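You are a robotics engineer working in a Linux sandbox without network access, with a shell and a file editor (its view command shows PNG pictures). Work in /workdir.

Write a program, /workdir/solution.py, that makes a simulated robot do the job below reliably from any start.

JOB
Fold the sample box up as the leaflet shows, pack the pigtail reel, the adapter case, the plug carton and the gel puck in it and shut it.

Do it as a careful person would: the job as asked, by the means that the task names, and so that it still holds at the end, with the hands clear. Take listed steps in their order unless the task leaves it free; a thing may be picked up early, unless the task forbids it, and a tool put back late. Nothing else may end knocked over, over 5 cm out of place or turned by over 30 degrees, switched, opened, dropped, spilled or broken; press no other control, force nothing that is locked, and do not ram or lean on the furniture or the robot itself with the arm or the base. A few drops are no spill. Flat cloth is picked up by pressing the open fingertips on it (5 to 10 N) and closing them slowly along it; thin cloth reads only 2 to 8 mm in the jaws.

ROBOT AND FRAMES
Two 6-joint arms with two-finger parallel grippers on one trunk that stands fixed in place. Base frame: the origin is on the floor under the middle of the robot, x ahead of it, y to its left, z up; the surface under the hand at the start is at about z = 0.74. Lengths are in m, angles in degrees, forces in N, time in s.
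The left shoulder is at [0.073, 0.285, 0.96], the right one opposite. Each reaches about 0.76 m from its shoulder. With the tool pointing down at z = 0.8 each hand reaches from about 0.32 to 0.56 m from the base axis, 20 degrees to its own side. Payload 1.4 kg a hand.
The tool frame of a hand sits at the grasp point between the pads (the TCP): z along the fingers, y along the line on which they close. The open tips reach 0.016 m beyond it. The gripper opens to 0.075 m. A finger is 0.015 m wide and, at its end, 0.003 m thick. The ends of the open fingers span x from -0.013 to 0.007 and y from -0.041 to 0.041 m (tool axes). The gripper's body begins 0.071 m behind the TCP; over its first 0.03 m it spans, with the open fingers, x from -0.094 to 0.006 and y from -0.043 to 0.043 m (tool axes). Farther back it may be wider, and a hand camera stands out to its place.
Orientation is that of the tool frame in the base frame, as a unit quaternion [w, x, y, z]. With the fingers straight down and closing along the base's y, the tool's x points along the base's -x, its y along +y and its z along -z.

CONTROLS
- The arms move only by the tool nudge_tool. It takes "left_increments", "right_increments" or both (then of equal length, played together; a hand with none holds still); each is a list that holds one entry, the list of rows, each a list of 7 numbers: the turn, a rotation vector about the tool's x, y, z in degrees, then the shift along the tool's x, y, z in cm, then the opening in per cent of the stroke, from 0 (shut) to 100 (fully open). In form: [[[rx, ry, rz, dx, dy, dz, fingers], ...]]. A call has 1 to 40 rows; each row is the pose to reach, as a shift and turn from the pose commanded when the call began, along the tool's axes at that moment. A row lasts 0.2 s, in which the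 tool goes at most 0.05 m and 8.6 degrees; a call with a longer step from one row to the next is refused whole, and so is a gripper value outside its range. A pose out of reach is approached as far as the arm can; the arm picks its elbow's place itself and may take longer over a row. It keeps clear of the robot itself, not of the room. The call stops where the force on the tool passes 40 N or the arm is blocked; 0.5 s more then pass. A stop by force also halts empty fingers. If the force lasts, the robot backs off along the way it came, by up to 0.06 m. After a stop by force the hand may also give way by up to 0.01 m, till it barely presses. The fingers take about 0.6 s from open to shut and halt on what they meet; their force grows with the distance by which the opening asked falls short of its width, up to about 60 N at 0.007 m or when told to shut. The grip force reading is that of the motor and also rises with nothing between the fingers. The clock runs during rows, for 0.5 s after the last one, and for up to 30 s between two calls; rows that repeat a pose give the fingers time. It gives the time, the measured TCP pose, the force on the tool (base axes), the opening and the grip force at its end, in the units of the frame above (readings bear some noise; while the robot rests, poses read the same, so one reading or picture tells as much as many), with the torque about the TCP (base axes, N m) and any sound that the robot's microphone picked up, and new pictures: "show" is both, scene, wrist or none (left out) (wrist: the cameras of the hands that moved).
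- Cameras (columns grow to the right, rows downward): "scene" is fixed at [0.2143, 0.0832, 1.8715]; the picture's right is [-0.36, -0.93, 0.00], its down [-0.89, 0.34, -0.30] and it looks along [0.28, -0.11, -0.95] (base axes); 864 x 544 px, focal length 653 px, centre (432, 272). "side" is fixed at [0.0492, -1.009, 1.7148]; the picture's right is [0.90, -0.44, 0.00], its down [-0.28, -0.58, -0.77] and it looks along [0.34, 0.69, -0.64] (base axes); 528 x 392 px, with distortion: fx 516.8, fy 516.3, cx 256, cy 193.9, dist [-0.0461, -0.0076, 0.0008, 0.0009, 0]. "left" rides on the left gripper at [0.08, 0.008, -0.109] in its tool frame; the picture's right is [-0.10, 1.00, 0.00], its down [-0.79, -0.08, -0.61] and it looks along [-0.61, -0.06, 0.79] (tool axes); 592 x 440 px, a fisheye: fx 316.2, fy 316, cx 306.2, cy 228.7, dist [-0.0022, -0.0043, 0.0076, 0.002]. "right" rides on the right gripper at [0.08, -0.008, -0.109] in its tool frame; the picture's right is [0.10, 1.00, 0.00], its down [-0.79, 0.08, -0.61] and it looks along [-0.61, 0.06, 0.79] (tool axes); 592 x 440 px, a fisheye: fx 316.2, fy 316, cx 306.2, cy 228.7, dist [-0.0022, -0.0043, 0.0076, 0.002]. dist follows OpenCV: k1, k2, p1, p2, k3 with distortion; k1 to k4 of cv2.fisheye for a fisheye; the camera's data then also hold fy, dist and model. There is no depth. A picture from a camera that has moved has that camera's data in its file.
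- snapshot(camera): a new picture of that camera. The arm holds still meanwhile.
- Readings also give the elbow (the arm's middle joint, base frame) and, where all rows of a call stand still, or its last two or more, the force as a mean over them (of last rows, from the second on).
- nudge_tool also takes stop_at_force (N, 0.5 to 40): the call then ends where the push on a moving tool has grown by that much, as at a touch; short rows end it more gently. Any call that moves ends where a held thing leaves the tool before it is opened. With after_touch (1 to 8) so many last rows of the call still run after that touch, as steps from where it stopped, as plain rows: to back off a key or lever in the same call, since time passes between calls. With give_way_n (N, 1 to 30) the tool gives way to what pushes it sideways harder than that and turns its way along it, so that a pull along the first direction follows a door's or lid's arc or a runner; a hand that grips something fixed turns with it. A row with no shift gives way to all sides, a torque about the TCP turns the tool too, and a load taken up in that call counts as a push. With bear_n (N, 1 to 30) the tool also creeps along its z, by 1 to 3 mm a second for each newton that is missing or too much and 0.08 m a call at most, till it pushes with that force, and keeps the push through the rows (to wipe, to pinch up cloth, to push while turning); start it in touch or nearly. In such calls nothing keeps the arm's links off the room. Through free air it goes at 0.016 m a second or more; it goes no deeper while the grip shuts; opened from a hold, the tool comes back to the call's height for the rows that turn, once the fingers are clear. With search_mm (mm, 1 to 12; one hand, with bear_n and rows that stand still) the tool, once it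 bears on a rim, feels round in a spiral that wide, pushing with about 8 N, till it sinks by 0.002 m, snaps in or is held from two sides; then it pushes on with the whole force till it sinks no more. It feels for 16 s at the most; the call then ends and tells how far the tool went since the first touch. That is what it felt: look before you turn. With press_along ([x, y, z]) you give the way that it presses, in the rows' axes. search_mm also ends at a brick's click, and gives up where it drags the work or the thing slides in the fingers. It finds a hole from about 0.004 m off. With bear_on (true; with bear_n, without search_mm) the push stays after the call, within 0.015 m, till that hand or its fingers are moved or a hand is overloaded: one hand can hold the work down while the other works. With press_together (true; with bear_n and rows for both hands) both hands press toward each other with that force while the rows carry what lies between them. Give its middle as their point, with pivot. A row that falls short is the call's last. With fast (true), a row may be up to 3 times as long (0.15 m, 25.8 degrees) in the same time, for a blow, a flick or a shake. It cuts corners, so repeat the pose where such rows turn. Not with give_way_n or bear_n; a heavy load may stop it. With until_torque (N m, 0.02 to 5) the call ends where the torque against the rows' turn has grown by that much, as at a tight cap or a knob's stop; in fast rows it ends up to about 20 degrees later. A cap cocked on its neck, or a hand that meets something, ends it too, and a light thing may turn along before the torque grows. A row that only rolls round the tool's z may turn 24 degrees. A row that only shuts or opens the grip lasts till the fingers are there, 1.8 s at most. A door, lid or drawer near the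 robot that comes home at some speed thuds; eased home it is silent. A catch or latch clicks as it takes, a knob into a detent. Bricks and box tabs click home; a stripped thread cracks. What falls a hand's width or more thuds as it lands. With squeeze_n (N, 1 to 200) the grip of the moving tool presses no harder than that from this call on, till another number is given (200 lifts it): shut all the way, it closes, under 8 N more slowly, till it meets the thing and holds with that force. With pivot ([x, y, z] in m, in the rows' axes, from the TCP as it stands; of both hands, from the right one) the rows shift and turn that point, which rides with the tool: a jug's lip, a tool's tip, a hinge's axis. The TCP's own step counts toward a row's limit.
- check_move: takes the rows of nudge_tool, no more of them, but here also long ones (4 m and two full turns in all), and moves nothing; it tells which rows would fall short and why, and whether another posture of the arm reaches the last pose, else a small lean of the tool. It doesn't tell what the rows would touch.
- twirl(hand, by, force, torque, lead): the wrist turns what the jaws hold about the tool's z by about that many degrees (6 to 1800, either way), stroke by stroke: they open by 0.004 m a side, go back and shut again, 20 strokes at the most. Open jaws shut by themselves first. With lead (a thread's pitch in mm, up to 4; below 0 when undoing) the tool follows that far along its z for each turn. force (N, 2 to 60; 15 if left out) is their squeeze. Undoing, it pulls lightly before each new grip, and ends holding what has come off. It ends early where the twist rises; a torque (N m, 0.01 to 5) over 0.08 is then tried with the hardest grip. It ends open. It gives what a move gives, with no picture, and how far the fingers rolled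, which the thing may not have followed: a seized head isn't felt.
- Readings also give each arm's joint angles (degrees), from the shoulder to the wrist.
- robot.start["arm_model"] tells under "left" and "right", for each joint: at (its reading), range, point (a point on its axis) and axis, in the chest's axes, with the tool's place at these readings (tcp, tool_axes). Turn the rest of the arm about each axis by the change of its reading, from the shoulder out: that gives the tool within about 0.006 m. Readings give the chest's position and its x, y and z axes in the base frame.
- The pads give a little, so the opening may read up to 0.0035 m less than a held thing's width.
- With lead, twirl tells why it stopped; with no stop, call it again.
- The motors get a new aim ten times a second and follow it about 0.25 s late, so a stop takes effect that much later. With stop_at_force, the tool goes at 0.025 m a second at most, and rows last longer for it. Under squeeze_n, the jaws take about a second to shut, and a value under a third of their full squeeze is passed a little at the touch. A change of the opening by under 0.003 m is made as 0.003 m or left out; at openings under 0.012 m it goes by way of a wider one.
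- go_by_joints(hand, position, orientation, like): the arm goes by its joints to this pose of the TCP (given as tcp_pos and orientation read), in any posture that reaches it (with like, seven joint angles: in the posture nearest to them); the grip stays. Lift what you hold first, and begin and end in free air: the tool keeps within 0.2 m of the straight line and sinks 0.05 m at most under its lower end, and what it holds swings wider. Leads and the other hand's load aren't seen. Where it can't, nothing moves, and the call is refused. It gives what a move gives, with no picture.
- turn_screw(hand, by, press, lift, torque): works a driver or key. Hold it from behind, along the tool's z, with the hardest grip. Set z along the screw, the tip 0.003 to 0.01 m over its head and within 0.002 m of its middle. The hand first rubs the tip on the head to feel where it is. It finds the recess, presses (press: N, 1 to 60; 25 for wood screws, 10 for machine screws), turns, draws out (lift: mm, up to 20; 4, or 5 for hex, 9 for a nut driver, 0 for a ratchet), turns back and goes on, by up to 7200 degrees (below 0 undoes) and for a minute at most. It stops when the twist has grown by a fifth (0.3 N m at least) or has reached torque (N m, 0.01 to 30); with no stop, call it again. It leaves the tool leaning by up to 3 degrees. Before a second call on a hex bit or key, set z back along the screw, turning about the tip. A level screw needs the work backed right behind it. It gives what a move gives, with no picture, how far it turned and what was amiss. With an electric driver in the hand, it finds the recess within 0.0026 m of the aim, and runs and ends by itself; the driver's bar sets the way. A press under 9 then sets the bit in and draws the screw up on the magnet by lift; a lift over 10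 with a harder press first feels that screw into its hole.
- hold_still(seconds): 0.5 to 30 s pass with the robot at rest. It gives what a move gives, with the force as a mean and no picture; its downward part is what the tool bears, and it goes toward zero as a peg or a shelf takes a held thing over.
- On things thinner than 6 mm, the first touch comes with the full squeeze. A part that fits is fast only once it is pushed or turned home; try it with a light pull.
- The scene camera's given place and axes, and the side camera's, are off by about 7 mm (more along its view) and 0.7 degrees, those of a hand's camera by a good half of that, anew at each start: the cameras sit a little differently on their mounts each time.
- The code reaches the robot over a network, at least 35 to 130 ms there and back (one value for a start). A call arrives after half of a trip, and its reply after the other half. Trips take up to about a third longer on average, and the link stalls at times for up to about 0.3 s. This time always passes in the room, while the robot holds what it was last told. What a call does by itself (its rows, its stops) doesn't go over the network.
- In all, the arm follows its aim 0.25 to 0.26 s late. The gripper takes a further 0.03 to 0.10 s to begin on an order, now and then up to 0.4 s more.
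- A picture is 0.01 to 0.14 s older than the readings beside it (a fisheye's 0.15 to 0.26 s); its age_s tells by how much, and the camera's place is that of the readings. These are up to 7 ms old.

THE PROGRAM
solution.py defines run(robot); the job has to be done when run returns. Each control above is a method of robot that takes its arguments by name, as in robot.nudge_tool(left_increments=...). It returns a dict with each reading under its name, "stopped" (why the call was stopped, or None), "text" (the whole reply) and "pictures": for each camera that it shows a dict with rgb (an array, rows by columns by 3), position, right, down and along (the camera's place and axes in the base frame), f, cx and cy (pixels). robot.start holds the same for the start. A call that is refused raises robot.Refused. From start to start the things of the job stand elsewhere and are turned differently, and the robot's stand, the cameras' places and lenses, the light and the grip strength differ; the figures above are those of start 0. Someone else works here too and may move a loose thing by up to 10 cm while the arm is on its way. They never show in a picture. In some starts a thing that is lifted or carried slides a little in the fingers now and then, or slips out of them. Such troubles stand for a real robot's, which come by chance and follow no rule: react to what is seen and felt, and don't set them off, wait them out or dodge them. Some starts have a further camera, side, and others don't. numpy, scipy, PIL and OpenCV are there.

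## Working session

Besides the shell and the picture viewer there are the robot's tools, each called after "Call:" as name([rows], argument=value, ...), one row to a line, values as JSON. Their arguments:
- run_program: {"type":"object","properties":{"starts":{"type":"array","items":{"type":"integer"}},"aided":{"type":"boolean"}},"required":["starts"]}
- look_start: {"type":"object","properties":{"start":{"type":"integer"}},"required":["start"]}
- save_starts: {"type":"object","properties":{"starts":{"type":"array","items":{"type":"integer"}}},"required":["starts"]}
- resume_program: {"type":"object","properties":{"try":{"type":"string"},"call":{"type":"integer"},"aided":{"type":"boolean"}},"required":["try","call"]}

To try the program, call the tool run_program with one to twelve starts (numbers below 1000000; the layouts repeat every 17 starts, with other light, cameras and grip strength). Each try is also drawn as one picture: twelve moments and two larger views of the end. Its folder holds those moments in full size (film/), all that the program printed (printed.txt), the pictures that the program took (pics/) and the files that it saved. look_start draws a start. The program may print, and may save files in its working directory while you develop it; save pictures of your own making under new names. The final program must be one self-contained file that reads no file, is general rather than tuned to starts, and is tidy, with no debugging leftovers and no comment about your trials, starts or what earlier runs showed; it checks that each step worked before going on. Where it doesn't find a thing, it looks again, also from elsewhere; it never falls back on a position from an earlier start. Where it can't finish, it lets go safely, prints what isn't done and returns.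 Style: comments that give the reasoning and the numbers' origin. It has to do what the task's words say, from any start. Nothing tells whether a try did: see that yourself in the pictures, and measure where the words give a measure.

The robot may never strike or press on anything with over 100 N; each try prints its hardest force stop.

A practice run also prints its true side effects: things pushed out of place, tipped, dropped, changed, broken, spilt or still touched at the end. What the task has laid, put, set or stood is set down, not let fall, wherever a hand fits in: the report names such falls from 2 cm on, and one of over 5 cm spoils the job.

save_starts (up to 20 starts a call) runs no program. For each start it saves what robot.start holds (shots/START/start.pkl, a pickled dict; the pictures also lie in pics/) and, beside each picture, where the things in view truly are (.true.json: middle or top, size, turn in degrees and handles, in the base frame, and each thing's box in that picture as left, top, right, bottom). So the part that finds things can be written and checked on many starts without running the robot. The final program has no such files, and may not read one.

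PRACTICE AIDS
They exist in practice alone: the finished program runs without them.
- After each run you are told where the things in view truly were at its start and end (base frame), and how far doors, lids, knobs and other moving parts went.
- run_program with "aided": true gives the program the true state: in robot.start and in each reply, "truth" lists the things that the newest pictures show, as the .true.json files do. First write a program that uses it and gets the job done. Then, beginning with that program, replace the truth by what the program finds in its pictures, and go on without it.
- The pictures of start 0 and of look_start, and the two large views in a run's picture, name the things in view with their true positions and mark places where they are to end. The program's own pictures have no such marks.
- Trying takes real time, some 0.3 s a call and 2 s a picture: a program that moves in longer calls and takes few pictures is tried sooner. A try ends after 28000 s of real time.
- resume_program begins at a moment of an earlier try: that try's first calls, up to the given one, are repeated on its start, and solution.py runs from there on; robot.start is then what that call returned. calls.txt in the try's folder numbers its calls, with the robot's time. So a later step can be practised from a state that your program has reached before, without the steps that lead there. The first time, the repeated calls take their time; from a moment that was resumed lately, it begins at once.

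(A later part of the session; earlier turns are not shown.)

```bash
cd /workdir && cat src/e_fold.py
```

```text
# ---------------------------------------------------------------- pinching, holding and creasing

SET = 0.59  # a crease that is held bent for some seconds keeps this share of the angle
YIELD = 1.3  # N m per m of crease: the torque at which the card sets, from the wrist's readings
SIDE_OF = {"left": -1, "right": 1}  # the sign of the box's x at each hand's side, with the lid away from the robot

# Where the box is worked on, chosen from the arms' reach and to keep its lid off the leaflet's stand.
LID_AWAY = on_table(0.39, -0.035, -92)
LID_RIGHT = on_table(0.39, 0.03, 180)
LID_RAISED = on_table(0.43, 0.04, 183)
PACKING = on_table(0.41, 0.02, 232)


def spring(panel, angle, rest=0):
    """The torque that holds a crease at this angle. A new one yields at 14 degrees, an old one where it was bent to."""
    _, _, axis, outline = PANELS[panel]
    return YIELD * np.ptp(outline @ axis[:2]) * np.clip((angle - rest) / max(14, rest / SET - rest), 0, 1)


def press(rig, hand, point, force, lean=25):
    """Holds the box down at a point of it with the shut fingers, which lean out of the other hand's way."""
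    def target(option, height=0.0):
        pitch, flip = option
        z = turn(-pitch * Y) @ (-UP * cos(lean) - SIDE[hand] * Y * sin(lean))
        return tool(z, flip * X, apply(rig.estimate.box(), [*point, CARD + 0.001 + height]))

    way = easiest(hand, [(pitch, flip) for pitch in range(-10, 31, 5) for flip in (-1, 1)],
                  lambda o: [target(o), target(o, 0.04)], lambda o: abs(o[0]) / 5)
    park(rig, OTHER[hand])
    travel(rig, hand, target(way, 0.03), 0)
    home_in(rig, hand, lambda: target(way, 0.03), 0.006)
    rig.go(hand, Leg(target(way), step=0.007), Leg(target(way), push=-force * UP))


def let_up(rig, hand):
    rig.go(hand, Leg(rig.arms[hand].aimed_pose()))
    park(rig, hand)


def plan_pinch(hand, places, point, into, leans=range(-40, 41, 5)):
    """The grip on a panel, in the flat blank's frame, that the hand can keep through these places of it.

    The fingertips lie at `point`; the fingers run along `into`, leaning in the card's plane as little as may be."""
    def grip(option):
        z = turn(option[0] * UP) @ into
        return tool(z, option[1] * np.cross(UP, z), np.array([*point, CARD / 2][:3]))

    options = [(lean, flip) for lean in leans for flip in (-1, 1)]
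    return grip(easiest(hand, options, lambda o: [P @ grip(o) for P in places], lambda o: abs(o[0]) / 8))


def check_card(rig, hand):
    """The jaws read about 2 mm on one layer of card and 9 mm on the rolled front wall."""
    if not 0.0008 < rig.arms[hand].gap_read < 0.013:
        raise Trouble(f"the {hand} hand hasn't got the card")


def shut_on_card(rig, hand, leg):
    rig.go(hand, leg._replace(gap=0, wait=5), squeeze_n=200)
    rig.note("pinched", hand)
    check_card(rig, hand)


def pinch(rig, hand, panel, G, depth, gap=0.04, ahead=0):
    """Takes a standing panel over its edge; the hand may come turned `ahead` degrees into the fold."""
    def taken():
        return rig.place_of(panel, {panel: rig.angle(panel) + ahead}) @ G

    def astride(back=0.0):
        return shift(apply(rig.place_of(panel) @ G, TIP) - apply(taken(), TIP)) @ taken() @ shift(-back * UP)

    travel(rig, hand, astride(depth + 0.018), gap)
    home_in(rig, hand, lambda: astride(depth + 0.012), 0.003)
    rig.go(hand, Leg(astride(), step=0.01))
    shut_on_card(rig, hand, Leg(taken(), step=0.006))
    rig.estimate.expect(panel, rig.angle(panel) + ahead, 4)


def follow_grip(rig, hand, panel, G):
    """The box slides with a pinch, so the hand's pose tells where it has got to."""
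    check_card(rig, hand)
    T, grip = rig.arms[hand].pose(), frames(rig.estimate.angles())[panel] @ G
    B = on_table(0, 0, yaw_of(T @ inv(grip)))
    rig.estimate.put_box(shift(apply(T, TIP) - apply(B @ grip, TIP)) @ B, 6, 4)


def unhand(rig, hand, depth, gap=0.03):
    T = rig.arms[hand].aimed_pose()
    rig.go(hand, Leg(T, gap, wait=2), Leg(T @ shift(-(depth + 0.02) * UP), step=0.015), sliding=True)


def turning(T, place, crease, torque, down):
    """The leg to T that presses down and turns with this torque about a crease, whose panel is at `place`."""
    axis, push = place[:3, :3] @ PANELS[crease][2], -down * UP
    torque -= np.cross(apply(T, TIP) - apply(place, PANELS[crease][1]), push) @ axis
    return Leg(T, push=push, twist=torque * axis)


def bending(rig, G, crease, span=np.inf, panel=None):
    """Legs that hold a pinched panel with a crease at an angle.

    Where no other hand holds the box, the table takes the torque `span` from the crease, so the hand presses down."""
    def leg(angle, torque):
        T = rig.place_of(panel or crease, {crease: angle}) @ G
        return turning(T, rig.place_of(crease, {crease: angle}), crease, torque, 2.5 + torque / span)

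    return leg


def crease_over(rig, hand, crease, top, leg, back_to=None, **options):
    """Folds a crease to `top` with leg(angle, torque), waits for the card to set and follows it back."""
    before, rest = rig.rests.get(crease, 0), SET * top
    rig.go(hand, *[leg(a, spring(crease, a, before)) for a in np.arange(top, rig.angle(crease), -5)[::-1]],
           leg(top, spring(crease, top, rest)), **options)
    rig.call("hold_still", seconds=4)
    rig.note("held", hand)
    rig.go(hand, *[leg(a, spring(crease, a, rest)) for a in np.linspace(top, rest if back_to is None else back_to, 12)],
           **options)
    rig.rests[crease] = rest
    rig.estimate.expect(crease, rest if back_to is None else back_to, 5)


# ---------------------------------------------------------------- moving the box

def is_at(rig, goal):
    D = inv(goal) @ rig.estimate.box()
    return np.linalg.norm(D[:2, 3]) < 0.018 and abs(yaw_of(D)) < 4.5


# The middles of the ears and wings: a push on so small a panel meets the mat's friction right under the finger.
SPOTS = [np.array([s * x, y, CARD]) for s in (-1, 1) for x, y in ((0.113, -0.098), (0.113, 0.096), (0.103, 0.2))]


def slide_blank(rig, goal):
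    """Draws the flat blank towards goal with both hands: fingers grip card (0.8) better than the mat does (0.5).

    A turn of over 60 degrees takes several strokes, about the blank's middle and away from the leaflet."""
    def touching(hand, hold, B, height=0.001):
        spot, pitch = hold
        place = apply(B, spot + height * UP)
        outward = unit((place - shoulder(hand)) * [1, 1, 0])
        return tool(outward * sin(pitch) - UP * cos(pitch) - 0.25 * SIDE[hand] * Y, -X - 0.3 * outward, place)

    def merit(hand, hold):
        return min(12, ease(hand, [touching(hand, hold, B, h) for B in ends for h in (0, 0.03)])) - abs(hold[1]) / 6

    def worth(pair):
        """The hands need 0.14 m beside each other."""
        apart = min((B[:3, :3] @ (pair["left"][0] - pair["right"][0]))[1] for B in ends)
        return min(merit(hand, pair[hand]) for hand in HANDS) + 10 * apart - 1000 * max(0, 0.14 - apart)

    swing = wrap(yaw_of(goal) - yaw_of(rig.estimate.box()))
    if abs(swing) > 60:
        swing /= np.ceil(abs(swing) / 60)
        goal = on_table(0.42, -0.1, yaw_of(rig.estimate.box()) + swing) @ shift(-0.063 * Y)
    ends = rig.estimate.box(), goal
    lefts, rights = ([max(((spot, pitch) for pitch in range(-10, 50, 4)), key=lambda hold: merit(hand, hold))
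                      for spot in SPOTS] for hand in HANDS)
    holds = max(({"left": left, "right": right} for left in lefts for right in rights), key=worth)
    for hand in HANDS:
        travel(rig, hand, touching(hand, holds[hand], rig.estimate.box(), 0.025), 0)
    for hand in HANDS:
        home_in(rig, hand, lambda: touching(hand, holds[hand], rig.estimate.box(), 0.025), 0.005)
    start, drag = rig.estimate.box(), dict.fromkeys(HANDS, ZERO)
    aims = {hand: touching(hand, holds[hand], start) for hand in HANDS}
    rig.move({hand: [Leg(T, step=0.012), Leg(T, push=-10 * UP, wait=1)] for hand, T in aims.items()})
    # The mat's friction isn't known, so each hand adds to its pull by how far it trails: 0.2 N a millimetre.
    for t in np.r_[np.linspace(0, 1, 1 + steps_between(start, goal, 0.025, 10))[1:], [1] * 3]:
        aims = {hand: touching(hand, holds[hand], between(start, goal, t)) for hand in HANDS}
        rig.move({hand: [Leg(T, push=drag[hand] - 10 * UP, wait=1)] for hand, T in aims.items()})
        lags = {hand: (apply(T, TIP) - apply(rig.arms[hand].pose(), TIP)) * [1, 1, 0] for hand, T in aims.items()}
        if t == 1 and max(map(np.linalg.norm, lags.values())) < 0.005:
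            break
        for hand in HANDS:
            drag[hand] = drag[hand] + 200 * lags[hand]
            drag[hand] *= min(1, 7 / np.linalg.norm(drag[hand]))
    rig.note("slid", *HANDS)
    rig.move({hand: [Leg(T, push=-6 * UP), Leg(T), Leg(shift(0.05 * UP) @ T)] for hand, T in aims.items()})
    rig.estimate.put_box(goal, 12, 4)


def take_wall(rig, hand, wall, places):
    """Pinches the middle of a side or of the rolled front wall, in a way that suits these places of the box."""
    point, into = ((0, -0.098, 0.0049), Y) if wall == "front" else ((0.1115 * wall[1], 0), -wall[1] * X)
    G = plan_pinch(hand, [B @ frames(rig.estimate.angles())[wall] for B in places], point, into)
    pinch(rig, hand, wall, G, 0.025, 0.034)
    return G


def way_to(rig, goal):
    return [between(rig.estimate.box(), goal, t) for t in np.linspace(0, 1, 8)]


def bring(rig, hand, wall, G, goal):
    """Draws the box to goal by a pinched wall."""
    grip = frames(rig.estimate.angles())[wall] @ G
    if not is_at(rig, goal):
        rig.go(hand, *[Leg(shift(0.006 * UP) @ B @ grip, step=0.012) for B in way_to(rig, goal)],
               Leg(goal @ grip, push=-UP, step=0.005))
        follow_grip(rig, hand, wall, G)


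def place_box(rig, goal):
    """Brings the box to goal with the first hand that reaches a standing wall all the way."""
    if is_at(rig, goal):
        return
    sides = [("side", s) for s in (-1, 1) if rig.angle(("side", s)) > 55]
    walls = ["front"] if rig.angle("inner") > 85 else sides
    if not walls:
        slide_blank(rig, goal)
        survey(rig)
        return
    holds = [(hand, wall) for hand in HANDS for wall in walls]
    hand, wall = max(holds, key=lambda hold: wall_ease(rig, *hold, goal))
    park(rig, OTHER[hand])
    G = take_wall(rig, hand, wall, way_to(rig, goal))
    bring(rig, hand, wall, G, goal)
    unhand(rig, hand, 0.025)
    rig.look(hand)


def wall_ease(rig, hand, wall, goal):
    """How easily an upright hand keeps hold of a wall on the box's way to goal."""
    middle, along = (-0.073 * Y, X) if wall == "front" else (0.0915 * wall[1] * X, Y)
    return max(ease(hand, [B @ tool(-UP, flip * along, middle + 0.022 * UP) for B in way_to(rig, goal)])
               for flip in (-1, 1))


# ---------------------------------------------------------------- the leaflet's steps 2 and 3: sides and ears

def ear_height(rig, s):
    return apply(rig.place_of(("ear", s, 1)), [0.1135 * s, 0.115, 0])[2] - TABLE


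def raise_ear(rig, hand, force):
    """Gives the far ear a set, so that a finger can get under the flat blank.

    A finger stands on the table, pushes its pad against the ear's bevelled corner and lifts it by friction."""
    s = SIDE_OF[hand]
    ear, gap = ("ear", s, 1), 0.045
    corner, inward = np.array([s * 0.1296, 0.1156, 0.0007]), np.array([-0.89 * s, -0.45, 0])

    def leg(option, offset=ZERO, push=ZERO, angle=0, **more):
        lean, flip = option
        z = (inward * sin(8) - UP * cos(8)) * cos(lean) + np.cross(UP, inward) * sin(lean)
        x = flip * np.cross(inward * cos(8) + UP * sin(8), z)
        point = finger(-np.sign(np.cross(z, x) @ inward), gap)
        B, F = rig.estimate.box(), frames({ear: angle})[ear]
        return Leg(B @ tool(z, x, apply(F, corner) + offset, point), gap, (B @ F)[:3, :3] @ push, 0.004, at=point,
                   **more)

    def fingertip():
        return apply(inv(rig.estimate.box()) @ rig.arms[hand].pose(), leg(way).at)

    way = easiest(hand, [(lean, flip) for lean in range(-24, 25, 3) for flip in (-1, 1)],
                  lambda o: [leg(o, angle=a).pose for a in (0, 50)], lambda o: abs(o[0]) / 3)
    travel(rig, hand, leg(way, 0.012 * (UP - inward)).pose, gap)
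    home_in(rig, hand, lambda: leg(way, 0.012 * (UP - inward)).pose)
    rig.go(hand, leg(way, -0.01 * inward, -5 * UP, wait=2), leg(way, ZERO, 5 * inward - 4 * UP),
           leg(way, ZERO, (force + 1) * inward - 3 * UP, wait=2))
    rig.note("at the edge", hand)
    # The soft arm trails by a varying amount, so the lift goes on until the fingertip is high enough.
    for angles in ((4, 8, 16), (24,), (32,), (40,), (48,), (56,), (64,), (72,)):
        rig.go(hand, *[leg(way, ZERO, force * inward + 1.5 * UP, a) for a in angles])
        lost = (fingertip() - corner)[0] * -s > 0.016
        if lost or fingertip()[2] > 0.031:
            break
    rig.note(f"lift {force} {angles[-1]} {np.round(1000 * fingertip())}", hand)
    if not lost:
        rig.call("hold_still", seconds=3)
    rig.go(hand, leg(way, -0.03 * inward + 0.02 * lost * UP, ZERO, angles[-1])._replace(step=0.01))
    rig.estimate.box_touched()
    rig.estimate.expect(ear, 20 * (not lost), 8)
    rig.look(hand, each(ear, 0, 50))


def get_under(rig, hand, G, slope):
    """Slips a finger under the raised ear and pinches it, which lifts the side to `slope`."""
    s = SIDE_OF[hand]
    side, ear = ("side", s), ("ear", s, 1)

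    def under(back=0.0, up=0.0):
        """With the jaws 0.04 m open, the lower fingertip just clears the table."""
        offset = (back - 0.007 * sin(slope)) * s * X + (up + 0.007 * cos(slope)) * UP
        return shift(rig.estimate.box()[:3, :3] @ offset) @ rig.place_of(side, {side: slope}) @ G

    travel(rig, hand, under(0.04, 0.012), 0.04)
    home_in(rig, hand, lambda: under(0.035, 0.008))
    inward = -s * rig.estimate.box()[:3, 0]
    rig.go(hand, Leg(under(0.03), push=-2 * UP, step=0.004), Leg(under(), push=3 * inward - UP, step=0.005))
    rig.note("under", hand)
    rig.estimate.expect(ear, 0, 5)
    shut_on_card(rig, hand, bending(rig, G, side, 0.16, ear)(slope, spring(side, slope)))
    rig.estimate.expect(side, slope, 4)


def fold_side(rig, hand):
    """The side is turned by its far ear, whose crease is stiff that way, as far as the wrist goes."""
    s = SIDE_OF[hand]
    side, ear, slope, top = ("side", s), ("ear", s, 1), 35, 132
    place_box(rig, LID_AWAY)
    G = plan_pinch(hand, [rig.place_of(side, {side: a}) for a in (slope, 90, top)], (0.1135 * s, 0.103), -s * X)
    if rig.angle(side) > slope:
        pinch(rig, hand, ear, G, 0.021)
    else:
        press(rig, OTHER[hand], (-0.04 * s, 0.03), 18)
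        for force in (8, 11, 13):
            if ear_height(rig, s) < 0.009:
                raise_ear(rig, hand, force)
        if ear_height(rig, s) < 0.009:
            raise Trouble("the ear won't come off the table")
        get_under(rig, hand, G, slope)
        let_up(rig, OTHER[hand])
    crease_over(rig, hand, side, top, bending(rig, G, side, 0.16, ear))
< truncated lines 317-452 >
... left hand's leg with its outer fingertip at a point of the box and the inner one `width` from it.

    The hand leans out over the front wall by `tilt`, and the fingers push inward and upward."""
    B, z = rig.estimate.box(), Y * sin(tilt) - UP * cos(tilt)
    T = B @ tool(z, X, outer + width / 2 * np.cross(X, z))
    return Leg(T, width, B[:3, :3] @ np.array([0, *push]), 0.008)._replace(**more)


def astride_front(rig, tilt, width, height, push=(0, 0), front=90, clear=0.0, **more):
    """The outer fingertip is on the front wall, at a height over its foot."""
    outer = apply(frames({"front": front})["front"], [0, -0.0765 - height, -clear])
    return from_front(rig, tilt, outer, width, push, **more)


# Tilt, width, height and push that keep the outer fingertip in one place and the inner one 33 mm down the
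# inner wall, while first the top crease and then the inner one fold over the ears. The pushes are the creases' own.
ROLL = ((56, STROKE, 0.025, (6, -1)), (55, 0.056, 0.024, (5, -1)), (45, 0.054, 0.023, (4, -4)),
        (33, 0.049, 0.022, (3, -6)), (23, 0.044, 0.021, (2, -8)), (13, 0.04, 0.018, (2, -9)),
        (4, 0.033, 0.015, (3, -7)), (-2, 0.026, 0.014, (4, -3)))


def roll_front(rig):
    """With the jaws wide open, clear of the inner wall's edge, one finger first stands the front wall up."""
    def before():
        return astride_front(rig, 56, STROKE, 0.034, front=min(60, rig.angle("front")), clear=0.012).pose

    place_box(rig, LID_RIGHT)
    press(rig, "right", (0, 0.06), 22, 35)
    travel(rig, "left", before(), STROKE)
    home_in(rig, "left", before, 0.004)
    rig.go("left", astride_front(rig, 56, STROKE, 0.034, (3, 2), front=65))
    for stage in ROLL:
        rig.go("left", astride_front(rig, *stage, wait=2), sliding=True, squeeze_n=25)
        rig.note(f"roll {stage[0]}", "left")
    if rig.arms["left"].pose()[2, 3] - rig.arms["left"].aimed_pose()[2, 3] > 0.014:
        raise Trouble("the inner wall doesn't get past the ears")
    seat_tabs(rig)
    let_up(rig, "right")


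def seat_tabs(rig):
    """The tabs scrape over the base to their slots and click in when the wall is drawn down.

    A finger that drags down on the wall would jam the tabs on the way, so the hand rolls to lift it instead."""
    def squeeze(tilt, width, height, force, down=1, wait=4):
        leg = astride_front(rig, tilt, width, height, (2, -down), gap=0, wait=wait)
        rig.go("left", leg, sliding=True, squeeze_n=force)

    clicks = rig.clicks
    for height in (0.014, 0.022, 0.028):
        squeeze(2, 0.018, height, 40)
        squeeze(6, 0.012, height, 40)
        squeeze(6, 0.01, height, 200, wait=8)
        squeeze(-2, 0.01, height, 30)
        rig.note("squeezed", "left")
        if rig.arms["left"].gap_read < 0.006:
            raise Trouble("the inner wall has slipped from the fingers")
        for down in (1, 11, 16, 20, 24):
            squeeze(0, 0.01, height, 10, down, 3)
            if rig.clicks >= clicks + 2:
                break
        rig.note(f"dragged {down}", "left")
        rig.go("left", astride_front(rig, 0, 0.01, 0.012, gap=0), astride_front(rig, 0, 0.01, 0.012, gap=0.03, wait=2),
               sliding=True)
        if rig.clicks >= clicks + 2:
            break
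    else:
        raise Trouble("the tabs haven't clicked into their slots")
    for crease, angle in LOCKED.items():
        rig.estimate.expect(crease, angle, 1)
    rig.estimate.box_touched()
    unhand(rig, "left", 0.035)


# The creases' angles once the tabs are in.
LOCKED = {"front": 89.5, "top": 82, "inner": 98, ("side", -1): 89, ("side", 1): 89, ("ear", -1, -1): 90,
          ("ear", 1, -1): 90}


# ---------------------------------------------------------------- steps 6 and 7: back wall, wings and flap

def raise_back(rig):
    """The tray is tipped over the back wall, which stays flat on the table, as far as the arm reaches."""
    def tipped(angle):
        return rig.estimate.box() @ about(PANELS["back"][1], -angle * X)

    def leg(angle, torque):
        return turning(tipped(angle) @ grip, rig.estimate.box(), "back", -torque, 1 + 10 * torque)

    top = 86
    place_box(rig, LID_RIGHT)
    park(rig, "left")
    G = take_wall(rig, "right", "front", [tipped(a) for a in (0, 45, top)])
    grip = frames(rig.estimate.angles())["front"] @ G
    rig.estimate.expect("back", 0, 1)
    crease_over(rig, "right", "back", top, leg, back_to=0)
    follow_grip(rig, "right", "front", G)
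    rig.estimate.expect("back", 36, 6)
    unhand(rig, "right", 0.025)


def leaning(x, y, yaw, tilt):
    """A place of the box with its back lifted off the table."""
    return on_table(x, y, yaw) @ about(-0.078 * Y, tilt * X)


# How the left hand offers each wing to the right one, whose wrist then has room for the whole fold.
OFFERED = {-1: leaning(0.42, 0.02, 130, 12), 1: leaning(0.46, -0.01, 152, 16)}


def fold_wing(rig, s):
    """The right hand takes the wing from its far end, where its body passes over the lid."""
    wing, top = ("wing", s), 150

    def grip(slant):
        return tool(-Y * cos(slant) - s * X * sin(slant), -s * X, np.array([0.116 * s, 0.231, CARD / 2]))

    def leg(angle, torque):
        P = rig.place_of(wing, {wing: angle})
        return turning(P @ G, P, wing, torque, 0)

    G = grip(easiest("right", range(10, 31, 5), cost=lambda slant: -slant / 4, poses_of=lambda slant: [
        rig.place_of(wing, {wing: a}) @ grip(slant) for a in np.linspace(rig.angle(wing), top, 7)]))
    pinch(rig, "right", wing, G, 0.022)
    crease_over(rig, "right", wing, top, leg)
    check_card(rig, "right")
    unhand(rig, "right", 0.06)


def fold_flap(rig):
    """The flap is left springy, since only its rub on the front wall holds the lid shut."""
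    def place(angle):
        """Towards the end the arm has to bear the lid down a little."""
        return rig.place_of("flap", {"flap": angle, "back": rig.angle("back") - np.interp(angle, (50, top), (0, 10))})

    def leg(angle, torque):
        return turning(place(angle) @ G, place(angle), "flap", torque, 0)

    top = 100
    G = plan_pinch("right", [place(a) for a in np.linspace(rig.angle("flap"), top, 4)], (0, 0.279), -Y)
    pinch(rig, "right", "flap", G, 0.024)
    crease_over(rig, "right", "flap", top, leg)
    check_card(rig, "right")
    unhand(rig, "right", 0.025)


def wing_done(rig, s):
    return rig.angle(("wing", s)) > 80


def flap_done(rig):
    return rig.angle("flap") > 42


def fold_lid_edges(rig):
    """The left hand holds the box by its front wall all the while, and leaves it ready for packing."""
    def offer(B):
        rig.go("left", Leg(B @ grip, push=-3 * UP, step=0.008))
        check_card(rig, "left")
        rig.estimate.put_box(rig.arms["left"].pose() @ inv(grip), 4, 2, lying=False)
        for crease in ("back", "lid"):
            rig.estimate.expect(crease, rig.angle(crease), 3)
        rig.look("left")

    park(rig, "right")
    G = take_wall(rig, "left", "front", [rig.estimate.box(), *OFFERED.values(), LID_RAISED, PACKING])
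    grip = frames(rig.estimate.angles())["front"] @ G
    try:
        for s in (-1, 1):
            if not wing_done(rig, s):
                offer(OFFERED[s])
                fold_wing(rig, s)
        if not flap_done(rig):
            offer(LID_RAISED)
            fold_flap(rig)
    except Trouble:
        let_go(rig, ["right"])
        rig.go("left", Leg(LID_RAISED @ grip, step=0.008))
        raise
    finally:
        park(rig, "right")
    offer(LID_RAISED)
    bring(rig, "left", "front", G, PACKING)
    unhand(rig, "left", 0.025)


# ---------------------------------------------------------------- step 8: the lid

def rise(rig):
    """The angle by which the lid stands open."""
    return 180 - rig.angle("back") - rig.angle("lid")


def from_behind(rig, tilt, upper, gap, push=ZERO, **more):
    """The right hand's leg with its upper fingertip at a point of the box, leaning back by `tilt`.

    The flatter the hand lies, the more it has to point away from the robot for the wrist's sake."""
    B, R = rig.estimate.box(), turn(-np.interp(tilt, (35, 70), (8, 40)) * UP)
    z = turn(np.interp(tilt, (35, 70), (8, 0)) * Y) @ R @ (-Y * sin(tilt) - UP * cos(tilt))
    T = B @ tool(z, R @ X, upper, finger(1, gap))
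    return Leg(T, gap, B[:3, :3] @ push, 0.012, at=finger(1, gap))._replace(**more)


def under_lid(rig, back, lid, tilt, gap=0.0, force=0.0, along=0.055, clear=0.0, **more):
    """The upper fingertip pushes on the lid's outside, so far along from its hinge."""
    F = frames({"back": back, "lid": lid})["lid"]
    return from_behind(rig, tilt, apply(F, [0, 0.1213 + along, -0.001 - clear]), gap, force * F[:3, 2], **more)


def brace(rig, force=0.0, clear=0.0, height=0.034, **more):
    """The right hand's shut fingers back the box up."""
    return from_behind(rig, 35, np.array([0, 0.083 + clear, height]), 0, -force * Y, **more)


def cradle(rig, rising, flap, push=(0, 0), clear=0.0, back=86, **more):
    """The left hand has the lid's front corner between its fingertips, one on the lid, one 26 mm down the flap."""
    F, tilt = frames({"back": back, "lid": 180 - back - rising, "flap": flap}), np.clip(56 - rising, 10, 35)
    outer, normal = apply(F["flap"], [0, 0.2905, -clear]), F["lid"][:3, 2]
    width = (apply(F["lid"], [0, 0.26, -clear]) - outer) @ normal / ((Y * cos(tilt) + UP * sin(tilt)) @ normal)
    return from_front(rig, tilt, outer, width, push, step=0.006)._replace(**more)


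def on_lid(rig, rising, tilt, width, down=0.0, **more):
    """The left hand's inner fingertip bears on the lid, 20 mm from its front edge."""
    inner = apply(frames({"back": 88, "lid": 92 - rising})["lid"], [0, 0.2445, 0])
    return from_front(rig, tilt, inner - width * (Y * cos(tilt) + UP * sin(tilt)), width, (0, -down), **more)


def swing_lid(rig):
    """The right hand brings the lid over until its wings have slid in behind the sides.

    The left one holds the front wall down, and then only backs it up, out of the flap's way."""
    back, lid = rig.angle("back"), rig.angle("lid")
    park(rig, "right")
    G = take_wall(rig, "left", "front", way_to(rig, LID_RAISED))
    bring(rig, "left", "front", G, LID_RAISED)
    rig.go("left", Leg(rig.arms["left"].aimed_pose(), push=-6 * UP))
    rig.look("left")
    if back + lid < 60:
        travel(rig, "right", under_lid(rig, back, lid, 70, along=0.17, clear=0.03).pose, 0)
        rig.go("right", under_lid(rig, back, lid, 70, along=0.1, clear=0.015),
               under_lid(rig, back + 12, lid, 70, along=0.075, clear=0.006), under_lid(rig, 62, lid + 2, 68, 0, 1.5),
               under_lid(rig, 75, lid + 5, 66, 0.01, 2))
    else:
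        travel(rig, "right", under_lid(rig, back, lid, 66, clear=0.04).pose, 0)
        rig.go("right", under_lid(rig, back, lid, 66))
    rig.go("right", under_lid(rig, 91, max(10, lid - 10), 63, 0.025, 3), under_lid(rig, 92, 26, 56, 0.04, 4))
    rig.note("lid up", "right")
    rig.go("left", astride_front(rig, 0, 0.01, 0.022, gap=0), astride_front(rig, 0, 0.03, 0.03, (3, 0), wait=1),
           astride_front(rig, 25, 0.033, 0.033, (3, 0)), astride_front(rig, 55, 0.035, 0.036, (3, 0)),
           astride_front(rig, 55, 0.018, 0.036, (3, 0)), sliding=True)
    for lid, tilt, gap in ((40, 48, 0.05), (50, 42, 0.055), (58, 37, 0.058), (65, 33, 0.06)):
        rig.go("right", under_lid(rig, 91, lid, tilt, gap, 4, wait=1), sliding=True)
        rig.note(f"lid {lid}", "right")
    rig.go("right", under_lid(rig, 90, 63, 34, 0.06, 2), sliding=True)
    rig.go("left", astride_front(rig, 55, 0.018, 0.036, clear=0.045), astride_front(rig, 45, 0.03, 0.1, clear=0.045),
           sliding=True)
    rig.estimate.expect("back", 89, 3)
    rig.estimate.expect("lid", 66, 5)
    rig.estimate.box_touched(4, 2)
    rig.look("left", each("lid", 35, 85))


def tuck_flap(rig):
    """The left hand folds the flap in past the front wall and lowers the lid, while the right one backs the box up."""
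    def near():
        return cradle(rig, rise(rig), rig.angle("flap"), clear=0.008, back=rig.angle("back"))

    def both(rising, flap, force, down):
        rig.move({"left": [cradle(rig, rising, flap, (force, -down), wait=2)], "right": [brace(rig, force - 1, wait=2)]},
                 sliding=True)
        rig.note(f"tuck {rising} {flap}", "left", "right")

    rig.go("left", near()._replace(pose=shift(0.02 * UP) @ near().pose, step=0.015), near())
    home_in(rig, "left", lambda: near().pose)
    flap = rig.angle("flap")
    rig.go("left", cradle(rig, rise(rig), flap + 8, (1, -1), back=rig.angle("back")), cradle(rig, 22, flap + 10, (1, -2)),
           sliding=True)
    away = shift(0.02 * UP + 0.03 * rig.estimate.box()[:3, 1]) @ rig.arms["right"].aimed_pose()
    rig.go("right", Leg(rig.arms["right"].aimed_pose()), Leg(away), brace(rig, 0, 0.02, 0.07), brace(rig, 0, 0.01),
           brace(rig, 1), sliding=True)
    both(22, 80, 2.5, 2)
    both(22, 100, 4, 1.5)
    for crease, angle, spread in (("back", 86, 3), ("lid", 72, 4), ("flap", 100, 10)):
        rig.estimate.expect(crease, angle, spread)
    rig.estimate.box_touched(4, 2)
    rig.look("left")
    # The flap's edge clears the front wall from 97 degrees on.
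    both(21, 110, 4, 1.5)
    both(15, 108, 4, 2)
    both(9, 104, 4, 4)
    rig.move({"left": [on_lid(rig, 9, 20, 0.04, 4, wait=2)], "right": [brace(rig, 0, 0.01, wait=2)]}, sliding=True)
    rig.go("left", on_lid(rig, 5, 8, 0.07, 5, wait=2), sliding=True)
    rig.go("right", brace(rig, 0, 0.03), brace(rig, 0, 0.05, 0.1))
    press_home(rig, 0.07)


def press_home(rig, width):
    """Presses harder and harder until the lid lies level; it would sink on into the box."""
    for down in (4, 6, 8, 11, 14, 18):
        leg = on_lid(rig, 0, 8, width, down, wait=3)
        rig.go("left", leg, sliding=True)
        if rig.arms["left"].pose()[2, 3] < leg.pose[2, 3] - 0.001:
            break
    rig.call("hold_still", seconds=4)
    rig.note(f"shut {down}", "left")
    rig.go("left", on_lid(rig, 0, 8, width), on_lid(rig, 15, 8, width), sliding=True)
    for crease, angle in (("back", 88), ("lid", 92), ("flap", 88)):
        rig.estimate.expect(crease, angle, 2)
    rig.estimate.box_touched(4, 2)
    rig.look("left", each("lid", 72, 92))


def press_lid(rig):
    travel(rig, "left", on_lid(rig, rise(rig) + 10, 8, 0).pose, 0)
    home_in(rig, "left", lambda: on_lid(rig, rise(rig) + 10, 8, 0).pose, 0.004)
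    rig.go("left", on_lid(rig, rise(rig), 8, 0, 2))
    press_home(rig, 0)


def shut_lid(rig):
    """Takes the lid on from wherever it stands; below 12 degrees only a tucked flap can be holding it."""
    if rise(rig) < 12:
        press_lid(rig)
        return
    if rise(rig) > 55:
        swing_lid(rig)
    else:
        travel(rig, "right", brace(rig, 0, 0.02, 0.07).pose, 0)
        travel(rig, "left", shift(0.03 * UP) @ cradle(rig, rise(rig), rig.angle("flap"), clear=0.008).pose)
    tuck_flap(rig)
```

```bash
cd /workdir && sed -n 312,456p src/e_fold.py
```

```text
        if ear_height(rig, s) < 0.009:
            raise Trouble("the ear won't come off the table")
        get_under(rig, hand, G, slope)
        let_up(rig, OTHER[hand])
    crease_over(rig, hand, side, top, bending(rig, G, side, 0.16, ear))
    follow_grip(rig, hand, ear, G)
    rig.estimate.expect(ear, 8, 8)
    unhand(rig, hand, 0.021, 0.04)


def lay_over(rig, hand):
    """Presses the side farther over with a fingertip, so that it comes to stand upright by itself.

    On a side that leans out, the ears stand too high for the front wall to roll over them. Each push starts
    from where the finger has got to; one that ran ahead of the soft arm would slide down and lose its lever.
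    From 135 degrees on the ears meet the flat walls and are bent back, so it goes only a little farther."""
    def leg(angle, force=0.0, clear=0.0):
        P = rig.place_of(side, {side: angle})
        T = tool(turn(-10 * Y) @ -UP, -X, apply(P, [0.1265 * s, 0, -0.003 - clear]))
        return Leg(T, 0, force * P[:3, 2], 0.01)

    def reached():
        """The fingertip trails the card's middle by 2 mm, which is 3 degrees."""
        x, _, z = apply(inv(rig.estimate.box()) @ rig.arms[hand].pose(), TIP)
        return np.degrees(np.arctan2(z - CARD / 2, s * x - 0.0915)) + 3

    s = SIDE_OF[hand]
    side, force, top = ("side", s), 3, 145
    travel(rig, hand, leg(rig.angle(side), clear=0.02).pose, 0)
    home_in(rig, hand, lambda: leg(rig.angle(side), clear=0.016).pose, 0.003)
    angle = rig.angle(side)
    while angle < top and force < 12:
        rig.go(hand, leg(min(top + 6, angle + 12), force))
        before, angle = angle, reached()
        force += angle < before + 5
    rig.call("hold_still", seconds=4)
    rig.note(f"over {angle:.0f} {force}", hand)
    # Straight up, since the edge slips past a finger that follows it back, which then drags the side outward.
    rig.go(hand, leg(angle), Leg(shift(0.055 * UP) @ leg(angle).pose, step=0.008))
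    rig.estimate.expect(side, max(rig.angle(side), SET * angle), 5)
    rig.estimate.box_touched()
    rig.look(hand, each(side, 65, 105), *[each(("ear", s, end), -40, 20) for end in (-1, 1)])
    rig.note("laid over", hand)


def fold_ear(rig, hand, end):
    """At the near ear the wrist can't roll all the way, so the hand comes already turned into the fold."""
    s, top = SIDE_OF[hand], 140
    ear = ("ear", s, end)
    ahead = max(0, 40 - rig.angle(ear)) * (end < 0)
    G = plan_pinch(hand, [rig.place_of(ear, {ear: a}) for a in np.linspace(rig.angle(ear) + ahead, top, 6)],
                   (0.1135 * s, 0.103 * end), -s * X, range(-20, 21, 5))
    pinch(rig, hand, ear, G, 0.021, 0.05, ahead)
    crease_over(rig, hand, ear, top, bending(rig, G, ear))
    check_card(rig, hand)
    rig.estimate.box_touched()
    unhand(rig, hand, 0.021)
    rig.look(hand)


def fold_ears(rig, hand):
    s = SIDE_OF[hand]
    place_box(rig, LID_AWAY)
    press(rig, OTHER[hand], (-0.045 * s, 0), 18)
    for _ in range(2):
        if rig.angle(("side", s)) < 81 and max(rig.angle(("ear", s, end)) for end in (-1, 1)) < 55:
            lay_over(rig, hand)
    for end in (1, -1):
        if rig.angle(("ear", s, end)) < 70:
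            fold_ear(rig, hand, end)
    let_up(rig, OTHER[hand])


# ---------------------------------------------------------------- steps 4 and 5: the front wall

def take_front(rig, G):
    """The right hand tilts the box on the lid's end, so that the left one can take the flat front wall."""
    def tilted(angle):
        return rig.estimate.box() @ about(0.3 * Y, -angle * X)

    held = take_wall(rig, "right", ("side", 1), [tilted(0), tilted(15)])
    grip = frames(rig.estimate.angles())["side", 1] @ held
    rig.go("right", *[Leg(tilted(a) @ grip) for a in (3, 7, 11, 15)])
    try:
        T = rig.arms["right"].pose() @ inv(grip) @ frames(rig.estimate.angles())["front"] @ G
        travel(rig, "left", T @ shift(-0.085 * UP), 0.06)
        check_card(rig, "right")
        rig.go("left", Leg(T, step=0.015))
        shut_on_card(rig, "left", Leg(T))
    except Trouble:
        let_go(rig, ["left"])
        rig.go("right", Leg(tilted(0) @ grip, step=0.012))
        raise
    unhand(rig, "right", 0.025, 0.04)
    park(rig, "right")
    rig.go("left", bending(rig, G, "front", 0.15)(30, spring("front", 30))._replace(step=0.012))
    rig.estimate.expect("front", 30, 4)


def raise_front(rig):
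    top = 94  # the ears stop the wall at 92 degrees
    place_box(rig, LID_RIGHT)
    park(rig, "left")
    places = [rig.estimate.box() @ about(0.3 * Y, -15 * X)] + [rig.place_of("front", {"front": a}) for a in (30, 60, top)]
    # The fingers flare to one side, and have to pass between the ears.
    G = plan_pinch("left", places, (0, -0.109), Y, range(-10, 11, 5)) @ shift(0.008 * X)
    if rig.angle("front") < 22:
        take_front(rig, G)
    else:
        pinch(rig, "left", "front", G, 0.065)
    crease_over(rig, "left", "front", top, bending(rig, G, "front", 0.15))
    follow_grip(rig, "left", "front", G)
    unhand(rig, "left", 0.065, 0.04)


def curl_front(rig):
    """Of two creases in a row only one ever yields, since it grows softer as it does.

    The fingertips lie on the narrow top strip, so that the top crease is the one; the grip is light, so
    that a card taken too deep slides out as far as it must."""
    def angles(roll):
        return {"front": np.interp(roll, (0, 20), (51, 45)), "top": roll}

    def leg(roll, torque):
        """A push straight down on the top crease keeps that torque off the front wall's foot."""
        T = rig.place_of("inner", angles(roll)) @ G
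        return turning(T, rig.place_of("top", angles(roll)), "top", torque, 1 + 15 * torque)

    top = 92
    place_box(rig, LID_RIGHT)
    G = plan_pinch("left", [rig.place_of("inner", angles(roll)) for roll in (0, top / 2, top)],
                   (0, -0.1225), Y, range(-20, 21, 5))
    pinch(rig, "left", "top", G, 0.052)
    crease_over(rig, "left", "top", top, leg, squeeze_n=25, sliding=True)
    rig.estimate.expect("front", 45, 8)
    follow_grip(rig, "left", "inner", G)
    unhand(rig, "left", 0.052, 0.04)


def from_front(rig, tilt, outer, width, push=(0, 0), **more):
    """The left hand's leg with its outer fingertip at a point of the box and the inner one `width` from it.

    The hand leans out over the front wall by `tilt`, and the fingers push inward and upward."""
    B, z = rig.estimate.box(), Y * sin(tilt) - UP * cos(tilt)
    T = B @ tool(z, X, outer + width / 2 * np.cross(X, z))
```

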